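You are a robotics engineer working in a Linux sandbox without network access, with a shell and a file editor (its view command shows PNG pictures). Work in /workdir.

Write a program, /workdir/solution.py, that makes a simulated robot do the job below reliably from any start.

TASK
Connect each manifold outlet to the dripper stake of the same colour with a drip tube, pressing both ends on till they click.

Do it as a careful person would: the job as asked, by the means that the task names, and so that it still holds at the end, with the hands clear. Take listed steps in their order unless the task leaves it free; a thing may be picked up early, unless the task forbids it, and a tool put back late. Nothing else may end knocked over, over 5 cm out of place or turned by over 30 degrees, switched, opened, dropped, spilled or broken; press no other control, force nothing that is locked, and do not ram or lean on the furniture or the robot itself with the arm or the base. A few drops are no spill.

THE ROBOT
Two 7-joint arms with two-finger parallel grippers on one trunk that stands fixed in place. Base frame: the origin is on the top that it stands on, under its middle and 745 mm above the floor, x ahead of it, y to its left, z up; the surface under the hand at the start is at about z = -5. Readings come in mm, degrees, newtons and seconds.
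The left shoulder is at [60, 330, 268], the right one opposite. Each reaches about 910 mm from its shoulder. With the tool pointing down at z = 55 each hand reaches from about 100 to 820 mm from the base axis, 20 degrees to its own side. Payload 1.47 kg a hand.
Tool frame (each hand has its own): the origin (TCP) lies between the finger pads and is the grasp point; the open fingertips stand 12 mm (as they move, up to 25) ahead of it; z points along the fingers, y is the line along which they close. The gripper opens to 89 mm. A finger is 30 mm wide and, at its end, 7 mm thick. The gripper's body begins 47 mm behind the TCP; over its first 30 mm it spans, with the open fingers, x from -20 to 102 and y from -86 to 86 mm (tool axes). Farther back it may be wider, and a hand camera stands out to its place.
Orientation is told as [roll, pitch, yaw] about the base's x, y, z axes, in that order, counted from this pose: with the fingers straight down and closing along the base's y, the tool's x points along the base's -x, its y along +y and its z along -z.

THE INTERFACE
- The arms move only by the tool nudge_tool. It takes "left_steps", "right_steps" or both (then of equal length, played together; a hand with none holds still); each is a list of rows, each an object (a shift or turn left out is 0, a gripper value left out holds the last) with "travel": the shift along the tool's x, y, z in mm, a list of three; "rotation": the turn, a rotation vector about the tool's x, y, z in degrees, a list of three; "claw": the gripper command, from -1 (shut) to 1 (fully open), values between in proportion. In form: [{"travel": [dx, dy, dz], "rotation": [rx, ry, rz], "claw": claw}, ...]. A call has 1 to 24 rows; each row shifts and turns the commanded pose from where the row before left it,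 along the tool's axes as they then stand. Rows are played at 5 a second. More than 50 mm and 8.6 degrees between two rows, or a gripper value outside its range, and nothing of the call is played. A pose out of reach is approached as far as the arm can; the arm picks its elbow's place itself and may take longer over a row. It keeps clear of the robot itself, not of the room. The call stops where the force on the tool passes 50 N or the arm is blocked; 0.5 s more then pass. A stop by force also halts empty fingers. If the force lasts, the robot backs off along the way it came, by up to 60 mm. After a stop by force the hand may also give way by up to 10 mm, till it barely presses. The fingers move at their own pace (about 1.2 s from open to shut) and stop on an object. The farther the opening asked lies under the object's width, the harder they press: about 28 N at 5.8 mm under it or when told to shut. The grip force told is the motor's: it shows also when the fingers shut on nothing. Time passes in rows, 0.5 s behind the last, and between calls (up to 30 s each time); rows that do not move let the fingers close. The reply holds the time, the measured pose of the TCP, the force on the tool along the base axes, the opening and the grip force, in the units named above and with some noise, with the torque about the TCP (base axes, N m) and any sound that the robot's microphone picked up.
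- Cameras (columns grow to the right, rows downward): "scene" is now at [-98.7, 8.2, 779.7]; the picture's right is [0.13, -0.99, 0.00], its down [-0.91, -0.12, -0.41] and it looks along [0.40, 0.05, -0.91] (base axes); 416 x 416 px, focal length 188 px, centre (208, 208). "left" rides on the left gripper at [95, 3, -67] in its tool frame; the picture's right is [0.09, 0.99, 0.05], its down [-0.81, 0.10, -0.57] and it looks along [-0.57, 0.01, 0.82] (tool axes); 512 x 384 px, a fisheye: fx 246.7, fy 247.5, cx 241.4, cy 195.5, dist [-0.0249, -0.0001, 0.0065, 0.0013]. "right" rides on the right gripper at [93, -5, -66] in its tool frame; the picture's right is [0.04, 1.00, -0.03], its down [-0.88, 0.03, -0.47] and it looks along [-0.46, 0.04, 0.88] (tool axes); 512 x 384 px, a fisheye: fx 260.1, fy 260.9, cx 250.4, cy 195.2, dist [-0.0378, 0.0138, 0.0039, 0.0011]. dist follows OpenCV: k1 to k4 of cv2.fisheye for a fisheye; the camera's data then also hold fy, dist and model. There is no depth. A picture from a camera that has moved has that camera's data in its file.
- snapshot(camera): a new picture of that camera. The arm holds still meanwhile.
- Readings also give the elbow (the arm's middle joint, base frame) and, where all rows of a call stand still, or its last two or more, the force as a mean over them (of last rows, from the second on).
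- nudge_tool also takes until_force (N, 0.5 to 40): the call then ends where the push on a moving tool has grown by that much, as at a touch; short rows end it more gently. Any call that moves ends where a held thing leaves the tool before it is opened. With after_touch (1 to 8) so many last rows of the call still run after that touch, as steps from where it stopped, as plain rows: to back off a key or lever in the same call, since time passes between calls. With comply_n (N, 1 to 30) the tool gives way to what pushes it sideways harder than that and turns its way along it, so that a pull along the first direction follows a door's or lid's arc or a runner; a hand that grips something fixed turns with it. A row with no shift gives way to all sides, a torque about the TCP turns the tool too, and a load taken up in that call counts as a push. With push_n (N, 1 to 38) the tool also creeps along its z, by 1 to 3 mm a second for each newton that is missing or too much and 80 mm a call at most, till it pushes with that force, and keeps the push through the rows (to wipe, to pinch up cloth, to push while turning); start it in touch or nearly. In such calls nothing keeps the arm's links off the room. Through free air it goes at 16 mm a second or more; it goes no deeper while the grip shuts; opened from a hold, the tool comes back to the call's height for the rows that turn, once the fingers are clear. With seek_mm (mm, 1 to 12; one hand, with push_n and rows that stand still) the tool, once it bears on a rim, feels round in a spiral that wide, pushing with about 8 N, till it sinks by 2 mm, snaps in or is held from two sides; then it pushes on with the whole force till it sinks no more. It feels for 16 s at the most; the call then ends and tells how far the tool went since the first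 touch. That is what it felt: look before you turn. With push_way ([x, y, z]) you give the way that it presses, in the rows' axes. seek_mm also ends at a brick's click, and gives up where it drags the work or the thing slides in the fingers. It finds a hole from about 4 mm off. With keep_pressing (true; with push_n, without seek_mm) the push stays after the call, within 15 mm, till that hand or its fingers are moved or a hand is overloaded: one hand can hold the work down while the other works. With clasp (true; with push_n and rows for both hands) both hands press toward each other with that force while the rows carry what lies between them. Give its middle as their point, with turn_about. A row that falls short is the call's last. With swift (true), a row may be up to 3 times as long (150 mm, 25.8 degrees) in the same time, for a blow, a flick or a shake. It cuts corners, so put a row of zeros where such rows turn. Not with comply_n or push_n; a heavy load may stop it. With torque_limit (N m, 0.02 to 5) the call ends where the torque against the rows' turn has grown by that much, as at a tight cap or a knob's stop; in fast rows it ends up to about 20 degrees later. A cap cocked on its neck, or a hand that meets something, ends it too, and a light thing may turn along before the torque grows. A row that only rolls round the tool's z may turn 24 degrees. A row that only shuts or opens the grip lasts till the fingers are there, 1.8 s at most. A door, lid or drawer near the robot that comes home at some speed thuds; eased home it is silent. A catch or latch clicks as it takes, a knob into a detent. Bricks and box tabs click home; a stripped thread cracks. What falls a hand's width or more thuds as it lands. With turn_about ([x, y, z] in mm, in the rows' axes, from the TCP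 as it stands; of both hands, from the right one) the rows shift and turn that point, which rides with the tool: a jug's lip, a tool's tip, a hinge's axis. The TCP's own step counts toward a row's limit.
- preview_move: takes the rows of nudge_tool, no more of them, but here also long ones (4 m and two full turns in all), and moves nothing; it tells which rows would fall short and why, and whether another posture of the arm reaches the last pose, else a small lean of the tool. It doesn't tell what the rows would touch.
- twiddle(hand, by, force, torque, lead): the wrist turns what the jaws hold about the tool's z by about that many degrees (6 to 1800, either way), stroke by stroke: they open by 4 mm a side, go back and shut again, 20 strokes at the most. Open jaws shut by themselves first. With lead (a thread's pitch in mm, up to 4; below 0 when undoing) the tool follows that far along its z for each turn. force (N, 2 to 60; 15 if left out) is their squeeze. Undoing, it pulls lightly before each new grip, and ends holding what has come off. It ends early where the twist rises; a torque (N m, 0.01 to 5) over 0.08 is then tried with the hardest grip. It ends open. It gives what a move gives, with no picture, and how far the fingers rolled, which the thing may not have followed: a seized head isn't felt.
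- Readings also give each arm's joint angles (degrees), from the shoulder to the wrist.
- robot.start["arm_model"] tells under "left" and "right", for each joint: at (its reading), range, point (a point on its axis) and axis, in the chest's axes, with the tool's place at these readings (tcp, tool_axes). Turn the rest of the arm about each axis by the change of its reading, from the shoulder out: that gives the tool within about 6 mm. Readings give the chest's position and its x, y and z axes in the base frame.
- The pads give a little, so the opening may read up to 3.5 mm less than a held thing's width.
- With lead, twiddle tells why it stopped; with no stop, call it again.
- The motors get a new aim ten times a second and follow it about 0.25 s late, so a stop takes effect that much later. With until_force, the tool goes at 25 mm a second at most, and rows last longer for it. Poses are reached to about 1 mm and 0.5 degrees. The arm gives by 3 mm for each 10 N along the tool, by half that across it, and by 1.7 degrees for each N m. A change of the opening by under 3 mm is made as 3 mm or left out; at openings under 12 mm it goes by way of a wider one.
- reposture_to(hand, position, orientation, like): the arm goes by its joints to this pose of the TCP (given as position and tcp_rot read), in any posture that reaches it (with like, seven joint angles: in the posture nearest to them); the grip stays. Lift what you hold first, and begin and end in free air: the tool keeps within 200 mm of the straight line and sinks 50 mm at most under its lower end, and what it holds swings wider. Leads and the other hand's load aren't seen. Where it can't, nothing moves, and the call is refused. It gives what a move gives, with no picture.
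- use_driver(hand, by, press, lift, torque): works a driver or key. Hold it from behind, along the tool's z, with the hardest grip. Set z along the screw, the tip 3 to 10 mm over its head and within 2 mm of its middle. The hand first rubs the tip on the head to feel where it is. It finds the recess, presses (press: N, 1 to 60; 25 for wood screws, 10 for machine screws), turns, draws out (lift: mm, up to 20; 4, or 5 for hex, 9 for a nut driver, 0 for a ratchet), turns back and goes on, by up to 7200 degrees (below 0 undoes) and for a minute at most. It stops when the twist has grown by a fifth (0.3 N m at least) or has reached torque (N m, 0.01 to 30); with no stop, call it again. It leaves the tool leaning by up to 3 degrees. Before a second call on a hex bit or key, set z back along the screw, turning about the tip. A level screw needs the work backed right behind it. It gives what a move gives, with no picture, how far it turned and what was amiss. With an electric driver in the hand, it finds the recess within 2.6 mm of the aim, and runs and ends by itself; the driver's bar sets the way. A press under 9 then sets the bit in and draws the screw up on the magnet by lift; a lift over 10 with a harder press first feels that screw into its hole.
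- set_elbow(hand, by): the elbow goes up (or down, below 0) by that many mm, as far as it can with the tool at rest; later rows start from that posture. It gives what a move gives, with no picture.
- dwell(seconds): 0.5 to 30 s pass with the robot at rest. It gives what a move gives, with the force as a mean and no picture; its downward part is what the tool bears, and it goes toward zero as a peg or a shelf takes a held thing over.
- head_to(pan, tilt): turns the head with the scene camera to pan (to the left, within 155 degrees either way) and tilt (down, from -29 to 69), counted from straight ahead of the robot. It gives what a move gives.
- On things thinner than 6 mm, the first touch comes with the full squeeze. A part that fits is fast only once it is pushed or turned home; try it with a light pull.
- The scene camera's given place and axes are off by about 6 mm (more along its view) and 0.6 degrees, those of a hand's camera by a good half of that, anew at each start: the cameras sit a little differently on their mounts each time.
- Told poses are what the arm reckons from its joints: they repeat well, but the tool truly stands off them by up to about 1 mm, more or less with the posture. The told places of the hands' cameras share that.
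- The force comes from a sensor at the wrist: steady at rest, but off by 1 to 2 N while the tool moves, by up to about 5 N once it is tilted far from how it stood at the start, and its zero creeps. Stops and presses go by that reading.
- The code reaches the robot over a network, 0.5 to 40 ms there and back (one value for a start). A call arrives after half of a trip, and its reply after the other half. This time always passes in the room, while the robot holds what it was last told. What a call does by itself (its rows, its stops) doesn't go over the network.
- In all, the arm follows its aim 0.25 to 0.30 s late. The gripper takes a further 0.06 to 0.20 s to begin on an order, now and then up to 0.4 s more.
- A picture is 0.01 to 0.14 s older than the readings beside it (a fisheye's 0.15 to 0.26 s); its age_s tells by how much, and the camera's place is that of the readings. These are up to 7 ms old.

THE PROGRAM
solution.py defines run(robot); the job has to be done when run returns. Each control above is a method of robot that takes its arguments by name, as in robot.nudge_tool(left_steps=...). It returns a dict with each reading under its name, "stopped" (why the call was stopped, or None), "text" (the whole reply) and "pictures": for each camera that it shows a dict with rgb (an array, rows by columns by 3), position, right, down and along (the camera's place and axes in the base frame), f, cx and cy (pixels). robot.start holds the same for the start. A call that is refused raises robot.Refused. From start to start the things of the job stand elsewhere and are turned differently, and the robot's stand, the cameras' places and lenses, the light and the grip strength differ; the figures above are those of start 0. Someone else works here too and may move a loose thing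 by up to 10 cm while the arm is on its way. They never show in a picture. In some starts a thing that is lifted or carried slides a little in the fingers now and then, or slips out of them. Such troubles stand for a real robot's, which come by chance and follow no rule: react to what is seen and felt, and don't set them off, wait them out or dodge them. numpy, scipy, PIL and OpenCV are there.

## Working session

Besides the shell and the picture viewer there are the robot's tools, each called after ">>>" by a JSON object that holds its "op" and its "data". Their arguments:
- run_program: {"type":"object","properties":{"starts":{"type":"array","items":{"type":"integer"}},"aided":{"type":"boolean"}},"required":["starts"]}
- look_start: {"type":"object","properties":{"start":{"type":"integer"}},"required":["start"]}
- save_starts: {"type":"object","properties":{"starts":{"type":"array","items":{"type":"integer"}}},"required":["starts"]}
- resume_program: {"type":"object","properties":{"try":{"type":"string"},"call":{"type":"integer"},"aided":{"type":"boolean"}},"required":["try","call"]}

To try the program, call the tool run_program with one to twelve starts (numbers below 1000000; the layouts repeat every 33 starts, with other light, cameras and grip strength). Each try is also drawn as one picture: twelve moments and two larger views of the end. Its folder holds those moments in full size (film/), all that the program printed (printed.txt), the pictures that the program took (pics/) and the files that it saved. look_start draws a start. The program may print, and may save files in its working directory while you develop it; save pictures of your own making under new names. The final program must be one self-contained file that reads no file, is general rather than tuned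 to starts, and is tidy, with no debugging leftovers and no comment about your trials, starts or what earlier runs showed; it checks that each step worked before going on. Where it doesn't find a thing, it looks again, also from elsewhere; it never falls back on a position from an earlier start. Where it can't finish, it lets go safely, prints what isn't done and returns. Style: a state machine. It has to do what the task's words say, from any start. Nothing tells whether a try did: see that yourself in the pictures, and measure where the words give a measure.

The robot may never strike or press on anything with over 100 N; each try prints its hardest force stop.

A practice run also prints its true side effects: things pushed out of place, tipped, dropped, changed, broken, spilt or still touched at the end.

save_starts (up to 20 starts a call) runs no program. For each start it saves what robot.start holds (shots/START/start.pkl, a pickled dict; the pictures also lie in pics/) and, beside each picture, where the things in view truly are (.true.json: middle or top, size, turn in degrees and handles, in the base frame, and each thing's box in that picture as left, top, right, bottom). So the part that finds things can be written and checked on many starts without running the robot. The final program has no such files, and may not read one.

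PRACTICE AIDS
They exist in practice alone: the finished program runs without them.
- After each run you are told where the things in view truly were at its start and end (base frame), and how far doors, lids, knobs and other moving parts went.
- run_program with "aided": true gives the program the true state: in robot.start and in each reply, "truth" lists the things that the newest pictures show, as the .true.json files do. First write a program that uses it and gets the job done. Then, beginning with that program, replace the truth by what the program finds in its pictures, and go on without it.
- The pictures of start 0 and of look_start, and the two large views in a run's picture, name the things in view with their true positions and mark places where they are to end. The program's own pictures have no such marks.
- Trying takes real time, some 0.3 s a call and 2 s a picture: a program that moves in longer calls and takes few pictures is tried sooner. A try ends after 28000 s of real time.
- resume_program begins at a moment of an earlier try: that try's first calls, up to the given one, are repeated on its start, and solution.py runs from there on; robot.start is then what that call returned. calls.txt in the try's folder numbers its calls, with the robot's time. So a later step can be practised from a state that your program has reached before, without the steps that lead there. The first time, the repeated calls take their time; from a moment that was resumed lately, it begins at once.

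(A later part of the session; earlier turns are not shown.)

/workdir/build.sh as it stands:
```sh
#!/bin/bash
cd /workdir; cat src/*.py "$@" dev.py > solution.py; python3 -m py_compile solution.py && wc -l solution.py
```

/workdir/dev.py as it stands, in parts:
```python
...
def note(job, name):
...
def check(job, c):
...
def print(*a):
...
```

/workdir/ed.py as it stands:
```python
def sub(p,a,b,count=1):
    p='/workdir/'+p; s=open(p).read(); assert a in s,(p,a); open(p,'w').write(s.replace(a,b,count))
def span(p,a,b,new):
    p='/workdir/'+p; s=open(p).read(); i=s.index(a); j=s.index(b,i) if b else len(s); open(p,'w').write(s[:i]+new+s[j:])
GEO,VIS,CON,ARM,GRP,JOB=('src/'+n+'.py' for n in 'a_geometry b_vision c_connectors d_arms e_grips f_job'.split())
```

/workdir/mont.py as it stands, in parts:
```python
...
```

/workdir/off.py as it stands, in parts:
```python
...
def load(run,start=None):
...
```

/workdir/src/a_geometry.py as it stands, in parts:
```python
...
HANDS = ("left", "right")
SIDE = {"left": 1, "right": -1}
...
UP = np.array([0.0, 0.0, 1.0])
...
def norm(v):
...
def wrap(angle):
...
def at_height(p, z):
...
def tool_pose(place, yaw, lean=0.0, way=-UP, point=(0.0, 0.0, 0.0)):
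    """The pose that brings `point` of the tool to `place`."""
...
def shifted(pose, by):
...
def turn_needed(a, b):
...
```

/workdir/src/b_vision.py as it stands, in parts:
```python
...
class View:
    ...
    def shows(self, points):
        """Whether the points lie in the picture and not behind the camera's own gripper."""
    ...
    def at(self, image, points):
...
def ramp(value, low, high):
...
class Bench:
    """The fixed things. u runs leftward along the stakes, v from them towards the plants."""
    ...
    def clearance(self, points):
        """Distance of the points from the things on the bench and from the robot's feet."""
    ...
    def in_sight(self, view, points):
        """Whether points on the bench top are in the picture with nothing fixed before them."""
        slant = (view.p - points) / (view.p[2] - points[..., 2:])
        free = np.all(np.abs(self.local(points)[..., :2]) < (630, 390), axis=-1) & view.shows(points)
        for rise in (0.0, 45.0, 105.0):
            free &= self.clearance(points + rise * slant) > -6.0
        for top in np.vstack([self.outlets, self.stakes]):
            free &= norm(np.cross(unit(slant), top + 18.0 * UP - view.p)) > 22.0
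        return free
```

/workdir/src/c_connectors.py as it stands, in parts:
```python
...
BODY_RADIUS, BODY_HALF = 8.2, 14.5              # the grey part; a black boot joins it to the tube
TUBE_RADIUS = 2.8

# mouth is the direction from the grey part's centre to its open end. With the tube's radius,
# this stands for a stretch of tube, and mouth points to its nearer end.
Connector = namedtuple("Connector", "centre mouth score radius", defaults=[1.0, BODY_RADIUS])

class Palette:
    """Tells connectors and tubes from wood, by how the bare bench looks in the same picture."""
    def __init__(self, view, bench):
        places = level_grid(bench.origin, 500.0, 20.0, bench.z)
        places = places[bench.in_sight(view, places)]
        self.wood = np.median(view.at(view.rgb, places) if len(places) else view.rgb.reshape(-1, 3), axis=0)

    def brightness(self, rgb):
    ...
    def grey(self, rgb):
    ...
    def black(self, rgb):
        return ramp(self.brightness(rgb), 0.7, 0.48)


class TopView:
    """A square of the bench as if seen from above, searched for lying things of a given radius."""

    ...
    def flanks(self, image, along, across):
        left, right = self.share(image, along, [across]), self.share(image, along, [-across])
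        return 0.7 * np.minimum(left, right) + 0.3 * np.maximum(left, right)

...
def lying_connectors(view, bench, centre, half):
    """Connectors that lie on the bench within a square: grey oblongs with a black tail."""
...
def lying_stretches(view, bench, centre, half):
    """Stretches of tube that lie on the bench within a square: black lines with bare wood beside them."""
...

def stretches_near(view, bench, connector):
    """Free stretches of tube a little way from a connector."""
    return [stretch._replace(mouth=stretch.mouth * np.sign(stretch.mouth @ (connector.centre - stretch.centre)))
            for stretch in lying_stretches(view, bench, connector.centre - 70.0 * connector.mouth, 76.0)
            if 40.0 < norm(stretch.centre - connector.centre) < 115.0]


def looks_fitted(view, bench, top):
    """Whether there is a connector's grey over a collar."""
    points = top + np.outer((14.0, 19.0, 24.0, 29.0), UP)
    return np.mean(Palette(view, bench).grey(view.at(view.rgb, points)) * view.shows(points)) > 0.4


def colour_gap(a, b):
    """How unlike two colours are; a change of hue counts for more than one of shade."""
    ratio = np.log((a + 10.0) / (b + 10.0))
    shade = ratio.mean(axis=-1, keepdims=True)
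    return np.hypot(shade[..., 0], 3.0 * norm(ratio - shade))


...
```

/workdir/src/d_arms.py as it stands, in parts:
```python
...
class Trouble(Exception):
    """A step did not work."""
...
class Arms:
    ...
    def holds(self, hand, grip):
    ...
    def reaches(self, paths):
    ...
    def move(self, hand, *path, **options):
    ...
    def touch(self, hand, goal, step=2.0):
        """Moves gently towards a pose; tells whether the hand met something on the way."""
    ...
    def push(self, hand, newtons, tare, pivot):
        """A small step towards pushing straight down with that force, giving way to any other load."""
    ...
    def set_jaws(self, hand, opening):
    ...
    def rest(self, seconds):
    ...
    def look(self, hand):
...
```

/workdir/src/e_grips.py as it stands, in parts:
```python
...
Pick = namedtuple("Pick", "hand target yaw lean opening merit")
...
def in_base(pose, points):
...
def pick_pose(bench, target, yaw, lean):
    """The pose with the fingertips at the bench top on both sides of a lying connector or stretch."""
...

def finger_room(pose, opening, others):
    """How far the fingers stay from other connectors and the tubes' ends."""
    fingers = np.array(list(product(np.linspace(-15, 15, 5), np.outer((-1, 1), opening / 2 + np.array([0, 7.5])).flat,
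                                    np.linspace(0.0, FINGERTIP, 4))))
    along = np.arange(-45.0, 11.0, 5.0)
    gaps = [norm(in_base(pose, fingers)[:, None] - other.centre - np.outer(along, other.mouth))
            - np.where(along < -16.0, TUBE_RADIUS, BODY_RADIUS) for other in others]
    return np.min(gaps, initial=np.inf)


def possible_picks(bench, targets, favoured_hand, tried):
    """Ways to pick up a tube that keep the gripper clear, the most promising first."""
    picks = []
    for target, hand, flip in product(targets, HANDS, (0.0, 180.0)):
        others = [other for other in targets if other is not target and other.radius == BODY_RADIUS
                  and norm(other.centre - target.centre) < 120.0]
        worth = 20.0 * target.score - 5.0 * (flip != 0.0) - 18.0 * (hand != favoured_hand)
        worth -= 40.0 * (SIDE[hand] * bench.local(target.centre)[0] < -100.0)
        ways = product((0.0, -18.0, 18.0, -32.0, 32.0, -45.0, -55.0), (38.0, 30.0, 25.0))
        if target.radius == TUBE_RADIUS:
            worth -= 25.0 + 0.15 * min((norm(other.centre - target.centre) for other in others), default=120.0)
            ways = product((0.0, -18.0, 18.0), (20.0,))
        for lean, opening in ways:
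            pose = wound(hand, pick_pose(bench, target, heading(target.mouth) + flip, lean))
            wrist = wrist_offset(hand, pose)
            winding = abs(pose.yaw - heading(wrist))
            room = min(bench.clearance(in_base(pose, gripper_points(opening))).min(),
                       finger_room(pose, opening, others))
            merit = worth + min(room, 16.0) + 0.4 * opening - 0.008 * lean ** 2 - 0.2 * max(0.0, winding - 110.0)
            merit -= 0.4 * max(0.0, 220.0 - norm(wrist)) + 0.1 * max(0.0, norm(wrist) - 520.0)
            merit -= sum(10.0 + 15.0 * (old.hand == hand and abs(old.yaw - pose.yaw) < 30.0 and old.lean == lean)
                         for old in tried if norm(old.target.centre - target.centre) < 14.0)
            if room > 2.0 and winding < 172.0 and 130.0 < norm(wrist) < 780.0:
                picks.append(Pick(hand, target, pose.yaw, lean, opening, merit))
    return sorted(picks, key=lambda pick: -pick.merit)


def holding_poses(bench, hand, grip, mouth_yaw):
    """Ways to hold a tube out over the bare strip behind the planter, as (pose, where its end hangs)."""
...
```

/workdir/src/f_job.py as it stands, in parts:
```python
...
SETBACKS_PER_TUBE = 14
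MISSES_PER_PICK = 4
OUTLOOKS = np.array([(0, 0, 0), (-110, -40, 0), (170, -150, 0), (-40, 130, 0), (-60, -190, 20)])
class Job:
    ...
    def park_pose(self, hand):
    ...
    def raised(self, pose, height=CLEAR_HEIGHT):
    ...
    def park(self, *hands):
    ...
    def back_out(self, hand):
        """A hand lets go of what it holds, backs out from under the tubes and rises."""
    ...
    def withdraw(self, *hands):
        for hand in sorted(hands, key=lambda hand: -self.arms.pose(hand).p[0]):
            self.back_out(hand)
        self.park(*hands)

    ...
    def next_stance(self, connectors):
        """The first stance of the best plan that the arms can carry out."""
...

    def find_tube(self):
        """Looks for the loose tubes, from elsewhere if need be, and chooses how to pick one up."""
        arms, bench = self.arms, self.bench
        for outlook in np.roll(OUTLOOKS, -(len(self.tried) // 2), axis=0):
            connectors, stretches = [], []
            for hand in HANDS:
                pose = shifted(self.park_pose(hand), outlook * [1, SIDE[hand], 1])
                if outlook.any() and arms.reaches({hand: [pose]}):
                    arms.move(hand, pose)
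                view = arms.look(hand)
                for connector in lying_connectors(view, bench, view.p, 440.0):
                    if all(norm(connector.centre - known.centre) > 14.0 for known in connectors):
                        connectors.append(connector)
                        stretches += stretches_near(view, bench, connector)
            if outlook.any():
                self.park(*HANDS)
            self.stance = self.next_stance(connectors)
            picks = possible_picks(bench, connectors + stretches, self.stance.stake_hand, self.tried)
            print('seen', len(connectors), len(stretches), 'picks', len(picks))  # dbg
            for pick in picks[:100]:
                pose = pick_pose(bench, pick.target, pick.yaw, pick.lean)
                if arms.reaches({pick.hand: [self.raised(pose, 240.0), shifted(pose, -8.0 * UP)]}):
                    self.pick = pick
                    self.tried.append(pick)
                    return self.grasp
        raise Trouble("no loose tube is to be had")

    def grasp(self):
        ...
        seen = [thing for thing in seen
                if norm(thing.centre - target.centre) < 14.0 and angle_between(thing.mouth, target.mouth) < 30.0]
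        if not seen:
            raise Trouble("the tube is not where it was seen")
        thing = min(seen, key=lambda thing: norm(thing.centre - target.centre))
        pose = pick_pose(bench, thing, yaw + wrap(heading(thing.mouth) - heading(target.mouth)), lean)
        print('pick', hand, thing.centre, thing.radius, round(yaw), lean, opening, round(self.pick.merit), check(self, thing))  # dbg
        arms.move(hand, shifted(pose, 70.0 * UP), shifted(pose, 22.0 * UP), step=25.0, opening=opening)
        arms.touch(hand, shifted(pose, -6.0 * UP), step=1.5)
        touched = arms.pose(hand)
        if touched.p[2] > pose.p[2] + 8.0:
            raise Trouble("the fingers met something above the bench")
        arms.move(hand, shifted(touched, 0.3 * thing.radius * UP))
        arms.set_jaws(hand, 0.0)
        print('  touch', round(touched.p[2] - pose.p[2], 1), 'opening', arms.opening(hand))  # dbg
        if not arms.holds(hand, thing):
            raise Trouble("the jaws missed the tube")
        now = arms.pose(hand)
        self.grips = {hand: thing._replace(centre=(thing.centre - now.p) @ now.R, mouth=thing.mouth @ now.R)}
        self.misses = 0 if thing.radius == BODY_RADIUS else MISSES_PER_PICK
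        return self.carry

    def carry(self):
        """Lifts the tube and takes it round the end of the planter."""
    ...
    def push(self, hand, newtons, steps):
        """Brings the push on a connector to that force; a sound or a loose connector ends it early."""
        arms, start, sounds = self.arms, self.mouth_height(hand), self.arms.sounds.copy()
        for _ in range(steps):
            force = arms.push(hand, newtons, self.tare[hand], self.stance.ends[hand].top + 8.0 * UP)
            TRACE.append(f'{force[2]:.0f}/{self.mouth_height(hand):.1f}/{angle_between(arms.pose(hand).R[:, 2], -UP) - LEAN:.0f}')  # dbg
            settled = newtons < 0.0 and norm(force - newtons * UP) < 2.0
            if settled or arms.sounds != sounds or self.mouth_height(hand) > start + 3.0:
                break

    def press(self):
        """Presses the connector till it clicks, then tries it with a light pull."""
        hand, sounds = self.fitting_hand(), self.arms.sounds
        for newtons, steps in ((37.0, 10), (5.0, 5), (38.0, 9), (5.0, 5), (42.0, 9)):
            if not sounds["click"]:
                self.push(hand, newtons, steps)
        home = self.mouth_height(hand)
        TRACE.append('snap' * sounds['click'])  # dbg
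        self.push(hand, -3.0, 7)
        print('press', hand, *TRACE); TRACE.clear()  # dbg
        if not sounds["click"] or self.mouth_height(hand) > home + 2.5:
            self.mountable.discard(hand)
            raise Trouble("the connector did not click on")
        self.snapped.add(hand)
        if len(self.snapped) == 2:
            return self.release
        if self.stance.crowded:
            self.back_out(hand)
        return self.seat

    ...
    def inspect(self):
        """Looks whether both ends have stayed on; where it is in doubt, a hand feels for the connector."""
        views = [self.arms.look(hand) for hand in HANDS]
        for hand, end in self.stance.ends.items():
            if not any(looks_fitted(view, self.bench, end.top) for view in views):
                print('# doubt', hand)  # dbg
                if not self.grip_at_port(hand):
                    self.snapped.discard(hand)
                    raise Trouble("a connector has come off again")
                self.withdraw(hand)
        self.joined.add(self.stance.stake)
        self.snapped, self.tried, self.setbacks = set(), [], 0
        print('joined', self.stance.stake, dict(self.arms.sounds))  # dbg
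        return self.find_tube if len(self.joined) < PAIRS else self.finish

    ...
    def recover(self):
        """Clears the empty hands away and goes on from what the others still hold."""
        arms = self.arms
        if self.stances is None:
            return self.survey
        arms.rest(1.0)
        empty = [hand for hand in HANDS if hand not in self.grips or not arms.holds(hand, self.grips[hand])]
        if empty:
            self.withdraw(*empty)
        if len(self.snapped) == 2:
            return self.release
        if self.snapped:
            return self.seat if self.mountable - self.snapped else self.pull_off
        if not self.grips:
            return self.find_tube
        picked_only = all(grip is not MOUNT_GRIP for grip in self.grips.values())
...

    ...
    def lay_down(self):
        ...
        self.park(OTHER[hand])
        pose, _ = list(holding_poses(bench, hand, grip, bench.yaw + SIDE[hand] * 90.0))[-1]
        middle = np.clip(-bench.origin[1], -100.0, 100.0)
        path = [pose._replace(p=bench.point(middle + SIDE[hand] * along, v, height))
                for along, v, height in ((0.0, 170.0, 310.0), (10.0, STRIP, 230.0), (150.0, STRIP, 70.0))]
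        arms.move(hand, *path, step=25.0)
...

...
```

View /workdir/v/a.png

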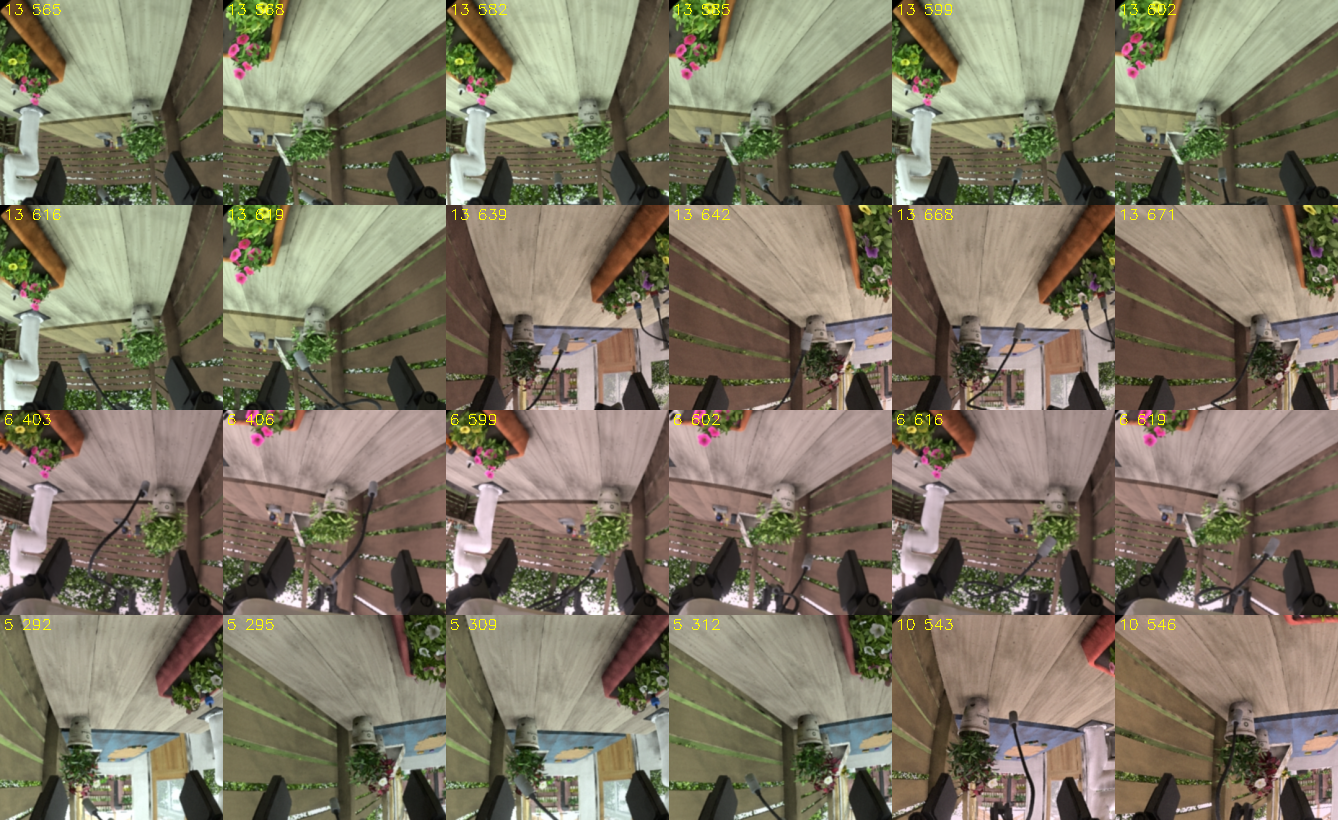

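```bash
cd /workdir && cat > t17.py <<'E'
import glob,sys,re
for d in sorted(glob.glob(f'runs/{int(sys.argv[1]):03d}_*')):
    out=[];seats=[]
    for l in open(d+'/trace.txt'):
        w=l.split()
        if w[1]=='press':
            pre=l.split('snap')[0].split()[3:]; out.append(f"{len(pre)}:{max([float(p.split('/')[0]) for p in pre],default=0):.0f}")
        if w[1]=='seat': seats.append(w[4])
    print(d[9:],*out,'| seats',len(seats))
E
python3 t17.py 26; python3 t17.py 25
```

```text
start10 3:20 9:21 4:26 10:26 3:19 6:17 4:25 8:26 3:17 6:22 | seats 10
start11 3:17 6:17 4:23 7:24 7:25 3:22 3:19 6:29 3:18 6:26 | seats 10
start13 5:18 4:22 4:25 7:27 4:20 7:30 4:19 4:20 4:22 5:23 | seats 10
start16 4:27 7:23 4:25 5:16 5:28 6:22 6:27 4:16 4:24 3:12 | seats 10
start19 5:28 6:16 3:19 5:18 6:26 4:21 6:26 5:23 4:22 5:20 | seats 10
start4 5:26 4:19 5:27 6:21 6:27 4:19 5:24 6:27 4:19 4:19 | seats 10
start5 5:25 5:22 4:20 4:19 4:21 3:14 3:16 6:27 5:25 5:22 | seats 10
start6 6:23 3:25 4:18 6:23 4:19 3:17 4:17 6:26 5:19 4:19 | seats 10
start0 4:18 7:34 4:20 5:21 4:19 3:16 5:24 4:27 4:22 4:18 | seats 10
start10 | seats 1
start13 5:25 6:18 4:23 7:28 4:21 5:19 4:18 6:28 4:24 5:24 | seats 10
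start16 7:23 4:25 5:16 4:24 6:25 5:24 7:26 3:15 6:25 3:16 | seats 10
start2 5:25 5:30 4:18 4:22 4:21 4:20 6:25 4:22 5:24 4:22 | seats 10
start5 4:17 4:19 4:17 4:16 6:28 4:23 5:27 4:16 | seats 8
```

```bash
cd /workdir && S="26:5 26:13 26:16 26:11 26:6 26:10 26:4 26:19 25:2"; (python3 t14.py $S | grep " tp " | tr '\n' ';' > /tmp/a.txt) ; sed -i 's/return 0.7 \* np.minimum(left, right) + 0.3 \* np.maximum(left, right)/return 0.82 * np.minimum(left, right) + 0.18 * np.maximum(left, right)/' src/c_connectors.py; python3 t14.py $S > /tmp/b.txt; cat /tmp/a.txt; echo; grep " tp " /tmp/b.txt | tr '\n' ';'; echo; grep FP /tmp/b.txt | head -30
```

```text
5 tp 54 fp 0 fn 20;13 tp 32 fp 3 fn 2;16 tp 19 fp 0 fn 15;11 tp 16 fp 0 fn 26;6 tp 30 fp 0 fn 4;10 tp 20 fp 0 fn 10;4 tp 28 fp 0 fn 2;19 tp 28 fp 0 fn 2;2 tp 17 fp 0 fn 13;
5 tp 61 fp 0 fn 13;13 tp 32 fp 6 fn 2;16 tp 19 fp 1 fn 15;11 tp 17 fp 0 fn 25;6 tp 30 fp 0 fn 4;10 tp 20 fp 0 fn 10;4 tp 28 fp 0 fn 2;19 tp 28 fp 0 fn 2;2 tp 17 fp 0 fn 13;
FP 165l [ 74.2 382.9   2. ] 0.57 d276
FP 277l [ 77.5 383.6   2. ] 0.63 d273
FP 386l [ 74.9 383.5   2. ] 0.56 d275
FP 492r [  44.5 -273.3    2. ] 0.56 d694
FP 515l [ 71.4 383.5   2. ] 0.66 d550
FP 517r [  44.5 -273.3    2. ] 0.56 d725
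FP 55r [ 102.3 -372.     8.7] 0.60 d46
```

```bash
cd /workdir && cp -r src src_v3 && python3 - <<'E'
from ed import *
sub(VIS,'''        for rise in (0.0, 45.0, 105.0):
            free &= self.clearance(points + rise * slant) > -6.0
''','''        for rise, margin in ((0.0, 0.0), (45.0, -6.0), (105.0, -6.0)):
            free &= self.clearance(points + rise * slant) > margin
''')
sub(CON,'''# mouth is the direction from the grey part's centre to its open end. With the tube's radius,
# this stands for a stretch of tube, and mouth points to its nearer end.
''','''# mouth is the direction from the grey part's centre to its open end. With the tube's radius,
# this stands for a stretch of tube, and mouth points along it.
''')
span(CON,'def stretches_near','def looks_fitted','''def looks_bare(view, palette, points):
    """Whether there is only wood at these points of the bench top."""
    rgb = view.at(view.rgb, points)
    return np.mean(np.maximum(palette.grey(rgb), palette.black(rgb)) * view.shows(points)) < 0.35


''')
sub(GRP,'''            worth -= 25.0 + 0.15 * min((norm(other.centre - target.centre) for other in others), default=120.0)
''','''            worth -= 40.0
''')
span(JOB,'    def find_tube(self):','''        arms.touch(hand, shifted(pose, -6.0 * UP), step=1.5)''','''    def choose_pick(self, picks):
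        """Settles on the first of these picks that is in reach; tells whether there is one."""
        for pick in picks[:100]:
            pose = pick_pose(self.bench, pick.target, pick.yaw, pick.lean)
            if self.arms.reaches({pick.hand: [self.raised(pose, 240.0), shifted(pose, -8.0 * UP)]}):
                self.pick = pick
                return True
        return False

    def find_tube(self):
        """Looks for the loose tubes, from elsewhere if need be, and chooses one."""
        arms, bench = self.arms, self.bench
        for outlook in np.roll(OUTLOOKS, -(len(self.tried) // 2), axis=0):
            connectors, stretches = [], []
            for hand in HANDS:
                pose = shifted(self.park_pose(hand), outlook * [1, SIDE[hand], 1])
                if outlook.any() and arms.reaches({hand: [pose]}):
                    arms.move(hand, pose)
                view = arms.look(hand)
                for connector in lying_connectors(view, bench, view.p, 440.0):
                    if all(norm(connector.centre - known.centre) > 14.0 for known in connectors):
                        connectors.append(connector)
                        stretches += lying_stretches(view, bench, connector.centre - 70.0 * connector.mouth, 50.0)
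            if outlook.any():
                self.park(*HANDS)
            self.stance = self.next_stance(connectors)
            print('seen', len(connectors), len(stretches))  # dbg
            if self.choose_pick(possible_picks(bench, connectors + stretches, self.stance.stake_hand, self.tried)):
                return self.approach
        raise Trouble("no loose tube is to be had")

    def approach(self):
        """The hand goes over the chosen tube, and chooses its grip anew by what it sees from there."""
        arms, bench, planned = self.arms, self.bench, self.pick
        hand, pose = planned.hand, pick_pose(bench, planned.target, planned.yaw, planned.lean)
        self.tried.append(planned)
        arms.move(hand, self.raised(pose, 240.0), shifted(pose, 90.0 * UP), opening=60.0)
        view = arms.look(hand)
        palette = Palette(view, bench)
        targets = lying_connectors(view, bench, pose.p, 110.0) + lying_stretches(view, bench, pose.p, 90.0)
        picks = [pick for pick in possible_picks(bench, targets, hand, self.tried[:-1])
                 if pick.hand == hand and norm(pick.target.centre - planned.target.centre) < 100.0
                 and all(looks_bare(view, palette, spot) for spot in finger_spots(pick))]
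        picks.sort(key=lambda pick: 0.1 * abs(pick.yaw - planned.yaw) - pick.merit
                   + 0.2 * norm(pick.target.centre - planned.target.centre))
        if not self.choose_pick(picks):
            raise Trouble("the tube is not to be had where it was seen")
        self.tried[-1] = self.pick
        print('pick', hand, self.pick.target.centre, self.pick.target.radius, *np.round(self.pick[2:]), 'moved', round(norm(self.pick.target.centre - planned.target.centre)), round(self.pick.yaw - planned.yaw), check(self, self.pick.target))  # dbg
        return self.grasp

    def grasp(self):
        """The hand feels for the bench top and shuts its jaws."""
        arms = self.arms
        hand, target, yaw, lean, opening, _ = self.pick
        now, pose = arms.pose(hand), pick_pose(self.bench, target, yaw, lean)
        if turn_needed(now, pose) > 30.0 or norm((now.p - pose.p)[:2]) > 30.0:
            arms.move(hand, self.raised(now, 200.0), self.raised(pose, 200.0))
        arms.move(hand, shifted(pose, 70.0 * UP), shifted(pose, 22.0 * UP), step=25.0, opening=opening)
''')
span(JOB,'''        arms.move(hand, shifted(touched, 0.3 * thing.radius * UP))''','''        return self.carry

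    def carry''','''        arms.move(hand, shifted(touched, 0.3 * target.radius * UP))
        arms.set_jaws(hand, 0.0)
        print('  touch', round(touched.p[2] - pose.p[2], 1), 'opening', arms.opening(hand))  # dbg
        if not arms.holds(hand, target):
            raise Trouble("the jaws missed the tube")
        now = arms.pose(hand)
        self.grips = {hand: target._replace(centre=(target.centre - now.p) @ now.R, mouth=target.mouth @ now.R)}
        self.misses = 0 if target.radius == BODY_RADIUS else MISSES_PER_PICK
''')
sub(GRP,'def finger_room(','''def finger_spots(pick):
    """For each finger, points beside the target where it comes down."""
    along = pick.target.centre + np.outer((-12.0, -6.0, 0.0, 6.0, 12.0), pick.target.mouth)
    return [along + side * (pick.opening / 2 + 5.0) * np.cross(UP, pick.target.mouth) for side in (-1, 1)]


def finger_room(''')
# lay down
sub(JOB,'''        pose, _ = list(holding_poses(bench, hand, grip, bench.yaw + SIDE[hand] * 90.0))[-1]
        middle''','''        pose, _ = list(holding_poses(bench, hand, grip, bench.yaw + SIDE[hand] * 90.0))[-1]
        if grip.radius == TUBE_RADIUS:          # its two halves are to trail side by side
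            pose = tool_pose(pose.p, bench.yaw)
        middle''')
# withdrawing
sub(JOB,'''        for hand in sorted(hands, key=lambda hand: -self.arms.pose(hand).p[0]):
            self.back_out(hand)''','''        """The farther hand backs out first; after a setback it is the other way round."""
        for hand in sorted(hands, key=lambda hand: self.arms.pose(hand).p[0], reverse=self.setbacks % 2 == 0):
            self.back_out(hand)''')
sub(JOB,'''            return self.survey
        arms.rest(1.0)''','''            return self.survey
        if len(self.snapped) == 2:
            return self.release
        arms.rest(1.0)''')
sub(JOB,'''            self.withdraw(*empty)
        if len(self.snapped) == 2:
            return self.release
''','''            self.withdraw(*empty)
''')
# pressing
sub(JOB,"settled = newtons < 0.0 and norm(force - newtons * UP) < 2.0","settled = norm(force - newtons * UP) < 2.0")
sub(JOB,"((37.0, 10), (5.0, 5), (38.0, 9), (5.0, 5), (42.0, 9))","((37.0, 18), (5.0, 8), (39.0, 18), (5.0, 8), (43.0, 18))")
sub(JOB,"self.push(hand, -3.0, 7)","self.push(hand, -3.0, 12)")
E
./build.sh; python3 t14.py 26:13 26:16 | grep " tp \|FP"
```

```text
1547 solution.py
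13 tp 32 fp 0 fn 2
16 tp 19 fp 1 fn 15
FP 55r [ 104.  -372.3    8.7] 0.58 d45
```

```bash
cd /workdir && python3 - <<'E'
from ed import *
sub(JOB,'''        arms, bench = self.arms, self.bench
        for outlook in np.roll''','''        arms, bench = self.arms, self.bench
        if len(self.tried) > SETBACKS_PER_TUBE:
            return self.give_up
        for outlook in np.roll''')
E
cat > t18.py <<'E'
exec(open('/workdir/off.py').read())
import time
for st in sys.argv[2:]:
    A,V=load(sys.argv[1],st); B=Bench(V[-1].note['tops']); out=[]
    for v in V:
        if v.note['state']!='grasp': continue
        t=time.time(); pal=Palette(v,B); p=at_height(in_base(v.tool,np.array([0,0,24.])),B.z+6)
        T=lying_connectors(v,B,v.tool.p,110.)+lying_stretches(v,B,v.tool.p,90.)
        P=[k for k in possible_picks(B,T,v.hand,[]) if k.hand==v.hand and norm(k.target.centre-p)<100]
        Q=[k for k in P if all(looks_bare(v,pal,s) for s in finger_spots(k))]
        f=lambda k:0.1*abs(k.yaw-v.tool.yaw)-k.merit+0.2*norm(k.target.centre-p)
        d=lambda L:(lambda k:f"{'CS'[k.target.radius<5]}{norm(k.target.centre-p):.0f},{wrap(k.yaw-v.tool.yaw):.0f},{k.lean:.0f},{k.opening:.0f}")(min(L,key=f)) if L else '-'
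        out.append(d(Q)+('' if d(P)==d(Q) else f'({d(P)})'))
    print(st,*out,f'{time.time()-t:.1f}s')
E
python3 t18.py 26 5 13 16 11 6 10 4 19
```

```text
5 C3,-2,0,30 C7,6,0,25 C10,-5,0,38 C3,179,0,38 S4,0,0,20 S10,180,0,20 - - - - S95,-178,-18,20 S10,-178,-18,20 - - S7,178,-18,20 S33,169,0,20 S4,179,0,20 S12,179,-18,20 S4,178,0,20 S77,160,0,20 S3,-180,0,20 S39,151,0,20 S75,151,0,20 S66,160,0,20 S5,177,0,20 S13,-178,0,20 S68,180,-18,20(C30,-173,-45,25) 0.2s
13 C8,-173,18,38 C9,0,-18,38 C4,-4,0,38 C5,178,0,25 S13,-178,0,20 S16,3,-18,20 C4,176,0,38 0.1s
16 C6,5,0,38 C4,-0,0,38 C10,0,-18,38 C5,3,32,38 S3,179,0,20 S4,1,-18,20 C4,-3,0,38 0.2s
11 C3,1,0,38 C8,1,-18,38 S84,2,0,20(C8,4,-55,25) S54,2,0,20(C5,3,-32,25) C3,0,32,25 S85,0,0,20(C8,3,-32,25) C3,-0,0,38 0.1s
6 C2,1,18,38 C10,3,-18,38 C4,179,0,25 C3,0,0,25 S12,1,0,20(C77,-7,0,38) S6,-2,0,20 C3,-1,0,38 0.1s
10 C2,3,0,38 C5,7,0,38 C7,1,-18,38 C4,-1,0,25 C4,-1,0,38 0.2s
4 C5,-0,0,38 C5,-10,0,38 C4,1,0,30 C6,2,-18,38 C9,-0,0,38 0.1s
19 C11,1,-18,38 C10,2,-18,38 C10,-1,-32,38 C3,-0,0,25 C3,178,-45,38 0.2s
```

```bash
cd /workdir && python3 - <<'E'
from ed import *
sub(GRP,"(38.0, 30.0, 25.0))","(38.0, 30.0, 25.0, 22.0))")
sub(GRP,"pick.opening / 2 + 5.0","pick.opening / 2 + 4.0")
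sub(JOB,"lying_connectors(view, bench, pose.p, 110.0) + lying_stretches(view, bench, pose.p, 90.0)","lying_connectors(view, bench, pose.p, 150.0) + lying_stretches(view, bench, pose.p, 130.0)")
sub(JOB,"planned.target.centre) < 100.0","planned.target.centre) < 130.0")
sub('t18.py',"110.)","150.)"); sub('t18.py',"90.)","130.)"); sub('t18.py',"<100]","<130]"); sub('t18.py',"abs(k.yaw-v.tool.yaw)","abs(wrap(k.yaw-v.tool.yaw))")
E
python3 t18.py 26 5 13 16 11 6; python3 t15.py 26 6 $(grep "pick" runs/026_start6/trace.txt | grep -v seen | awk '{print $1}' | tail -4)
```

```text
5 C3,-2,0,30 C7,6,0,25 C10,-5,0,38 C3,-1,0,38 S4,0,0,20 S10,-0,0,20 S112,-1,18,20 S111,1,-18,20 S105,1,-18,20 S104,0,18,20 S103,-2,18,20 S10,2,18,20 S106,-10,18,20 S110,-12,-18,20 S7,-2,18,20 S33,-10,0,20 S4,-1,0,20 S5,-8,18,20 S4,-2,0,20 S80,-18,0,20 S3,0,0,20 S39,-29,0,20 S76,-28,0,20 S68,-19,0,20 S5,-3,0,20 S13,2,0,20 S82,-19,0,20(C2,2,18,22) 0.2s
13 C8,7,-18,38 C9,0,-18,38 C4,-4,0,38 C5,-2,0,22 S6,1,0,20 S16,3,-18,20 C4,-4,0,38 0.2s
16 C6,5,0,38 C4,-0,0,38 C10,0,-18,38 C5,3,32,38 S4,-1,0,20 S4,1,-18,20 C4,-3,0,38 0.2s
11 C3,1,0,38 C8,1,-18,38 S84,2,0,20(C8,4,0,22) S54,2,0,20(C5,3,0,22) C3,0,32,25 S85,0,0,20(C8,3,0,22) C3,-0,0,38 0.1s
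6 C2,1,18,38 C10,3,-18,38 C4,-1,0,22 C3,0,0,22 S12,1,0,20(C77,-7,0,38) S6,-2,0,20 C3,-1,0,38 0.2s
392 [([222.0, -220.0, 7.0], None, 90), ([262.0, -238.0, 7.0], None, 90)]
518 [([414.0, 453.0, 7.0], None, 90), ([424.0, 423.0, 7.0], None, 90)]
543 [([602.0, 222.0, 7.0], None, 90), ([583.0, 222.0, 7.0], None, 90)]
588 [([634.0, -195.0, 8.0], None, 89), ([558.0, -214.0, 7.0], None, 90)]
```

View /workdir/v/a.png

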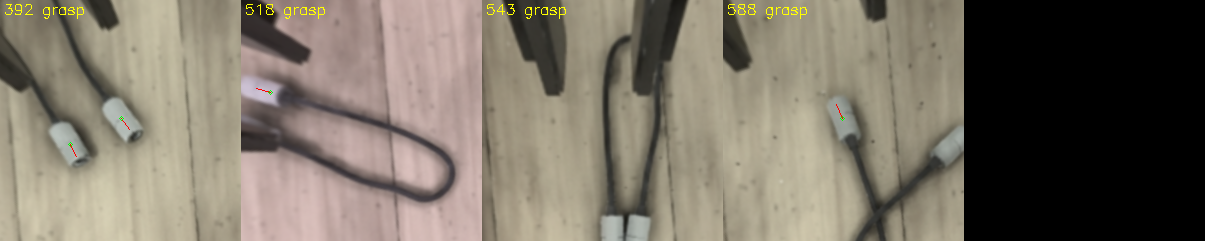

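```bash
cd /workdir && python3 - <<'E'
from ed import *
sub(GRP,'''            merit = worth + min(room, 16.0) + 0.4 * opening - 0.008 * lean ** 2 - 0.2 * max(0.0, winding - 110.0)
''','''            merit = worth + min(room, 16.0) + 1.2 * min(room, opening / 2 - target.radius)
            merit -= 0.008 * lean ** 2 + 0.2 * max(0.0, winding - 110.0)
''')
E
cat > t19.py <<'E'
exec(open('/workdir/off.py').read())
R=[]
for st in (5,11,13,6,19,16):
    A,V=load(26,st); B=Bench(V[-1].note['tops'])
    for v in V:
        if v.note['state']!='grasp': continue
        pal=Palette(v,B)
        for c in lying_connectors(v,B,v.tool.p,60.):
            T=sorted(norm(np.array(t['centre'])-c.centre) for t in v.truth if t['name']=='tube connector')
            if len(T)<2 or T[1]>48: continue
            S=[v.at(v.rgb,s) for s in finger_spots(Pick(0,c,0,0,22.,0))]
            R.append((round(T[1]),st,round(max(pal.grey(s).mean() for s in S),2),round(min(pal.brightness(s).mean() for s in S),2)))
print(*(f'{a}/{b}:{c:.2f},{d:.2f}' for a,b,c,d in sorted(R)))
E
python3 t19.py
```

```text
17/5:0.80,0.67 17/5:0.95,0.65 17/5:1.00,0.81 19/5:0.80,0.70 19/5:0.84,0.79 19/5:1.00,0.64 19/5:1.00,0.72 20/5:0.60,0.64 20/5:0.80,0.69 20/5:0.80,0.75 20/5:0.80,0.87 20/5:0.82,0.71 20/5:0.84,0.66 21/5:0.75,0.75 21/5:0.80,0.79 22/5:0.80,0.78 22/5:1.00,0.81 22/5:1.00,0.96 23/5:0.74,0.80 23/5:0.80,0.82 24/5:0.71,0.83 30/5:0.00,0.56 30/11:0.00,0.52 30/11:0.00,0.52 31/11:0.00,0.54 31/11:0.00,0.54 32/5:0.00,0.51 32/11:0.00,0.55 32/11:0.00,0.57 38/19:0.00,0.62 41/5:0.00,0.69 41/6:0.00,0.71 41/6:0.00,0.72 41/13:0.00,0.78 41/19:0.00,0.59 42/13:0.00,0.63 43/6:0.00,0.83 43/13:0.00,0.67 44/6:0.00,0.57 44/11:0.00,0.78 44/13:0.00,0.48 45/11:0.00,0.72 48/5:0.00,0.87 48/19:0.00,0.73
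```

```bash
cd /workdir && python3 - <<'E'
from ed import *
span(CON,'def looks_bare','def colour_gap','')
sub(CON,'''        self.wood = np.median(''','''        self.view = view
        self.wood = np.median(''')
sub(CON,'''        return ramp(self.brightness(rgb), 0.7, 0.48)
''','''        return ramp(self.brightness(rgb), 0.7, 0.48)

    def connector_at(self, points):
        return np.mean(self.grey(self.view.at(self.view.rgb, points)) * self.view.shows(points)) > 0.4
''')
sub(JOB,"and all(looks_bare(view, palette, spot) for spot in finger_spots(pick))]","and not any(map(palette.connector_at, finger_spots(pick)))]")
sub(JOB,"views = [self.arms.look(hand) for hand in HANDS]","palettes = [Palette(self.arms.look(hand), self.bench) for hand in HANDS]")
sub(JOB,'''            if not any(looks_fitted(view, self.bench, end.top) for view in views):''','''            if not any(palette.connector_at(end.top + np.outer((14, 19, 24, 29), UP)) for palette in palettes):''')
sub('t18.py',"all(looks_bare(v,pal,s) for s in finger_spots(k))","not any(map(pal.connector_at,finger_spots(k)))")
E
python3 t18.py 26 13 11 6; ./build.sh
```

```text
13 C8,7,-18,38 C9,0,-18,38 C4,-4,-18,38 C5,-2,0,30 S6,1,0,20 S16,3,-18,20 C4,-4,0,30 0.2s
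11 C3,1,0,38 C8,1,-18,38 C8,4,0,22 C5,3,0,22 C3,0,32,30 C8,3,0,22 C3,-0,0,38 0.1s
6 C2,1,18,38 C10,3,-18,38 C4,-1,0,25 C3,0,0,30 C77,-7,0,38 S6,-2,0,20 C3,-1,0,38 0.2s
1542 solution.py
```

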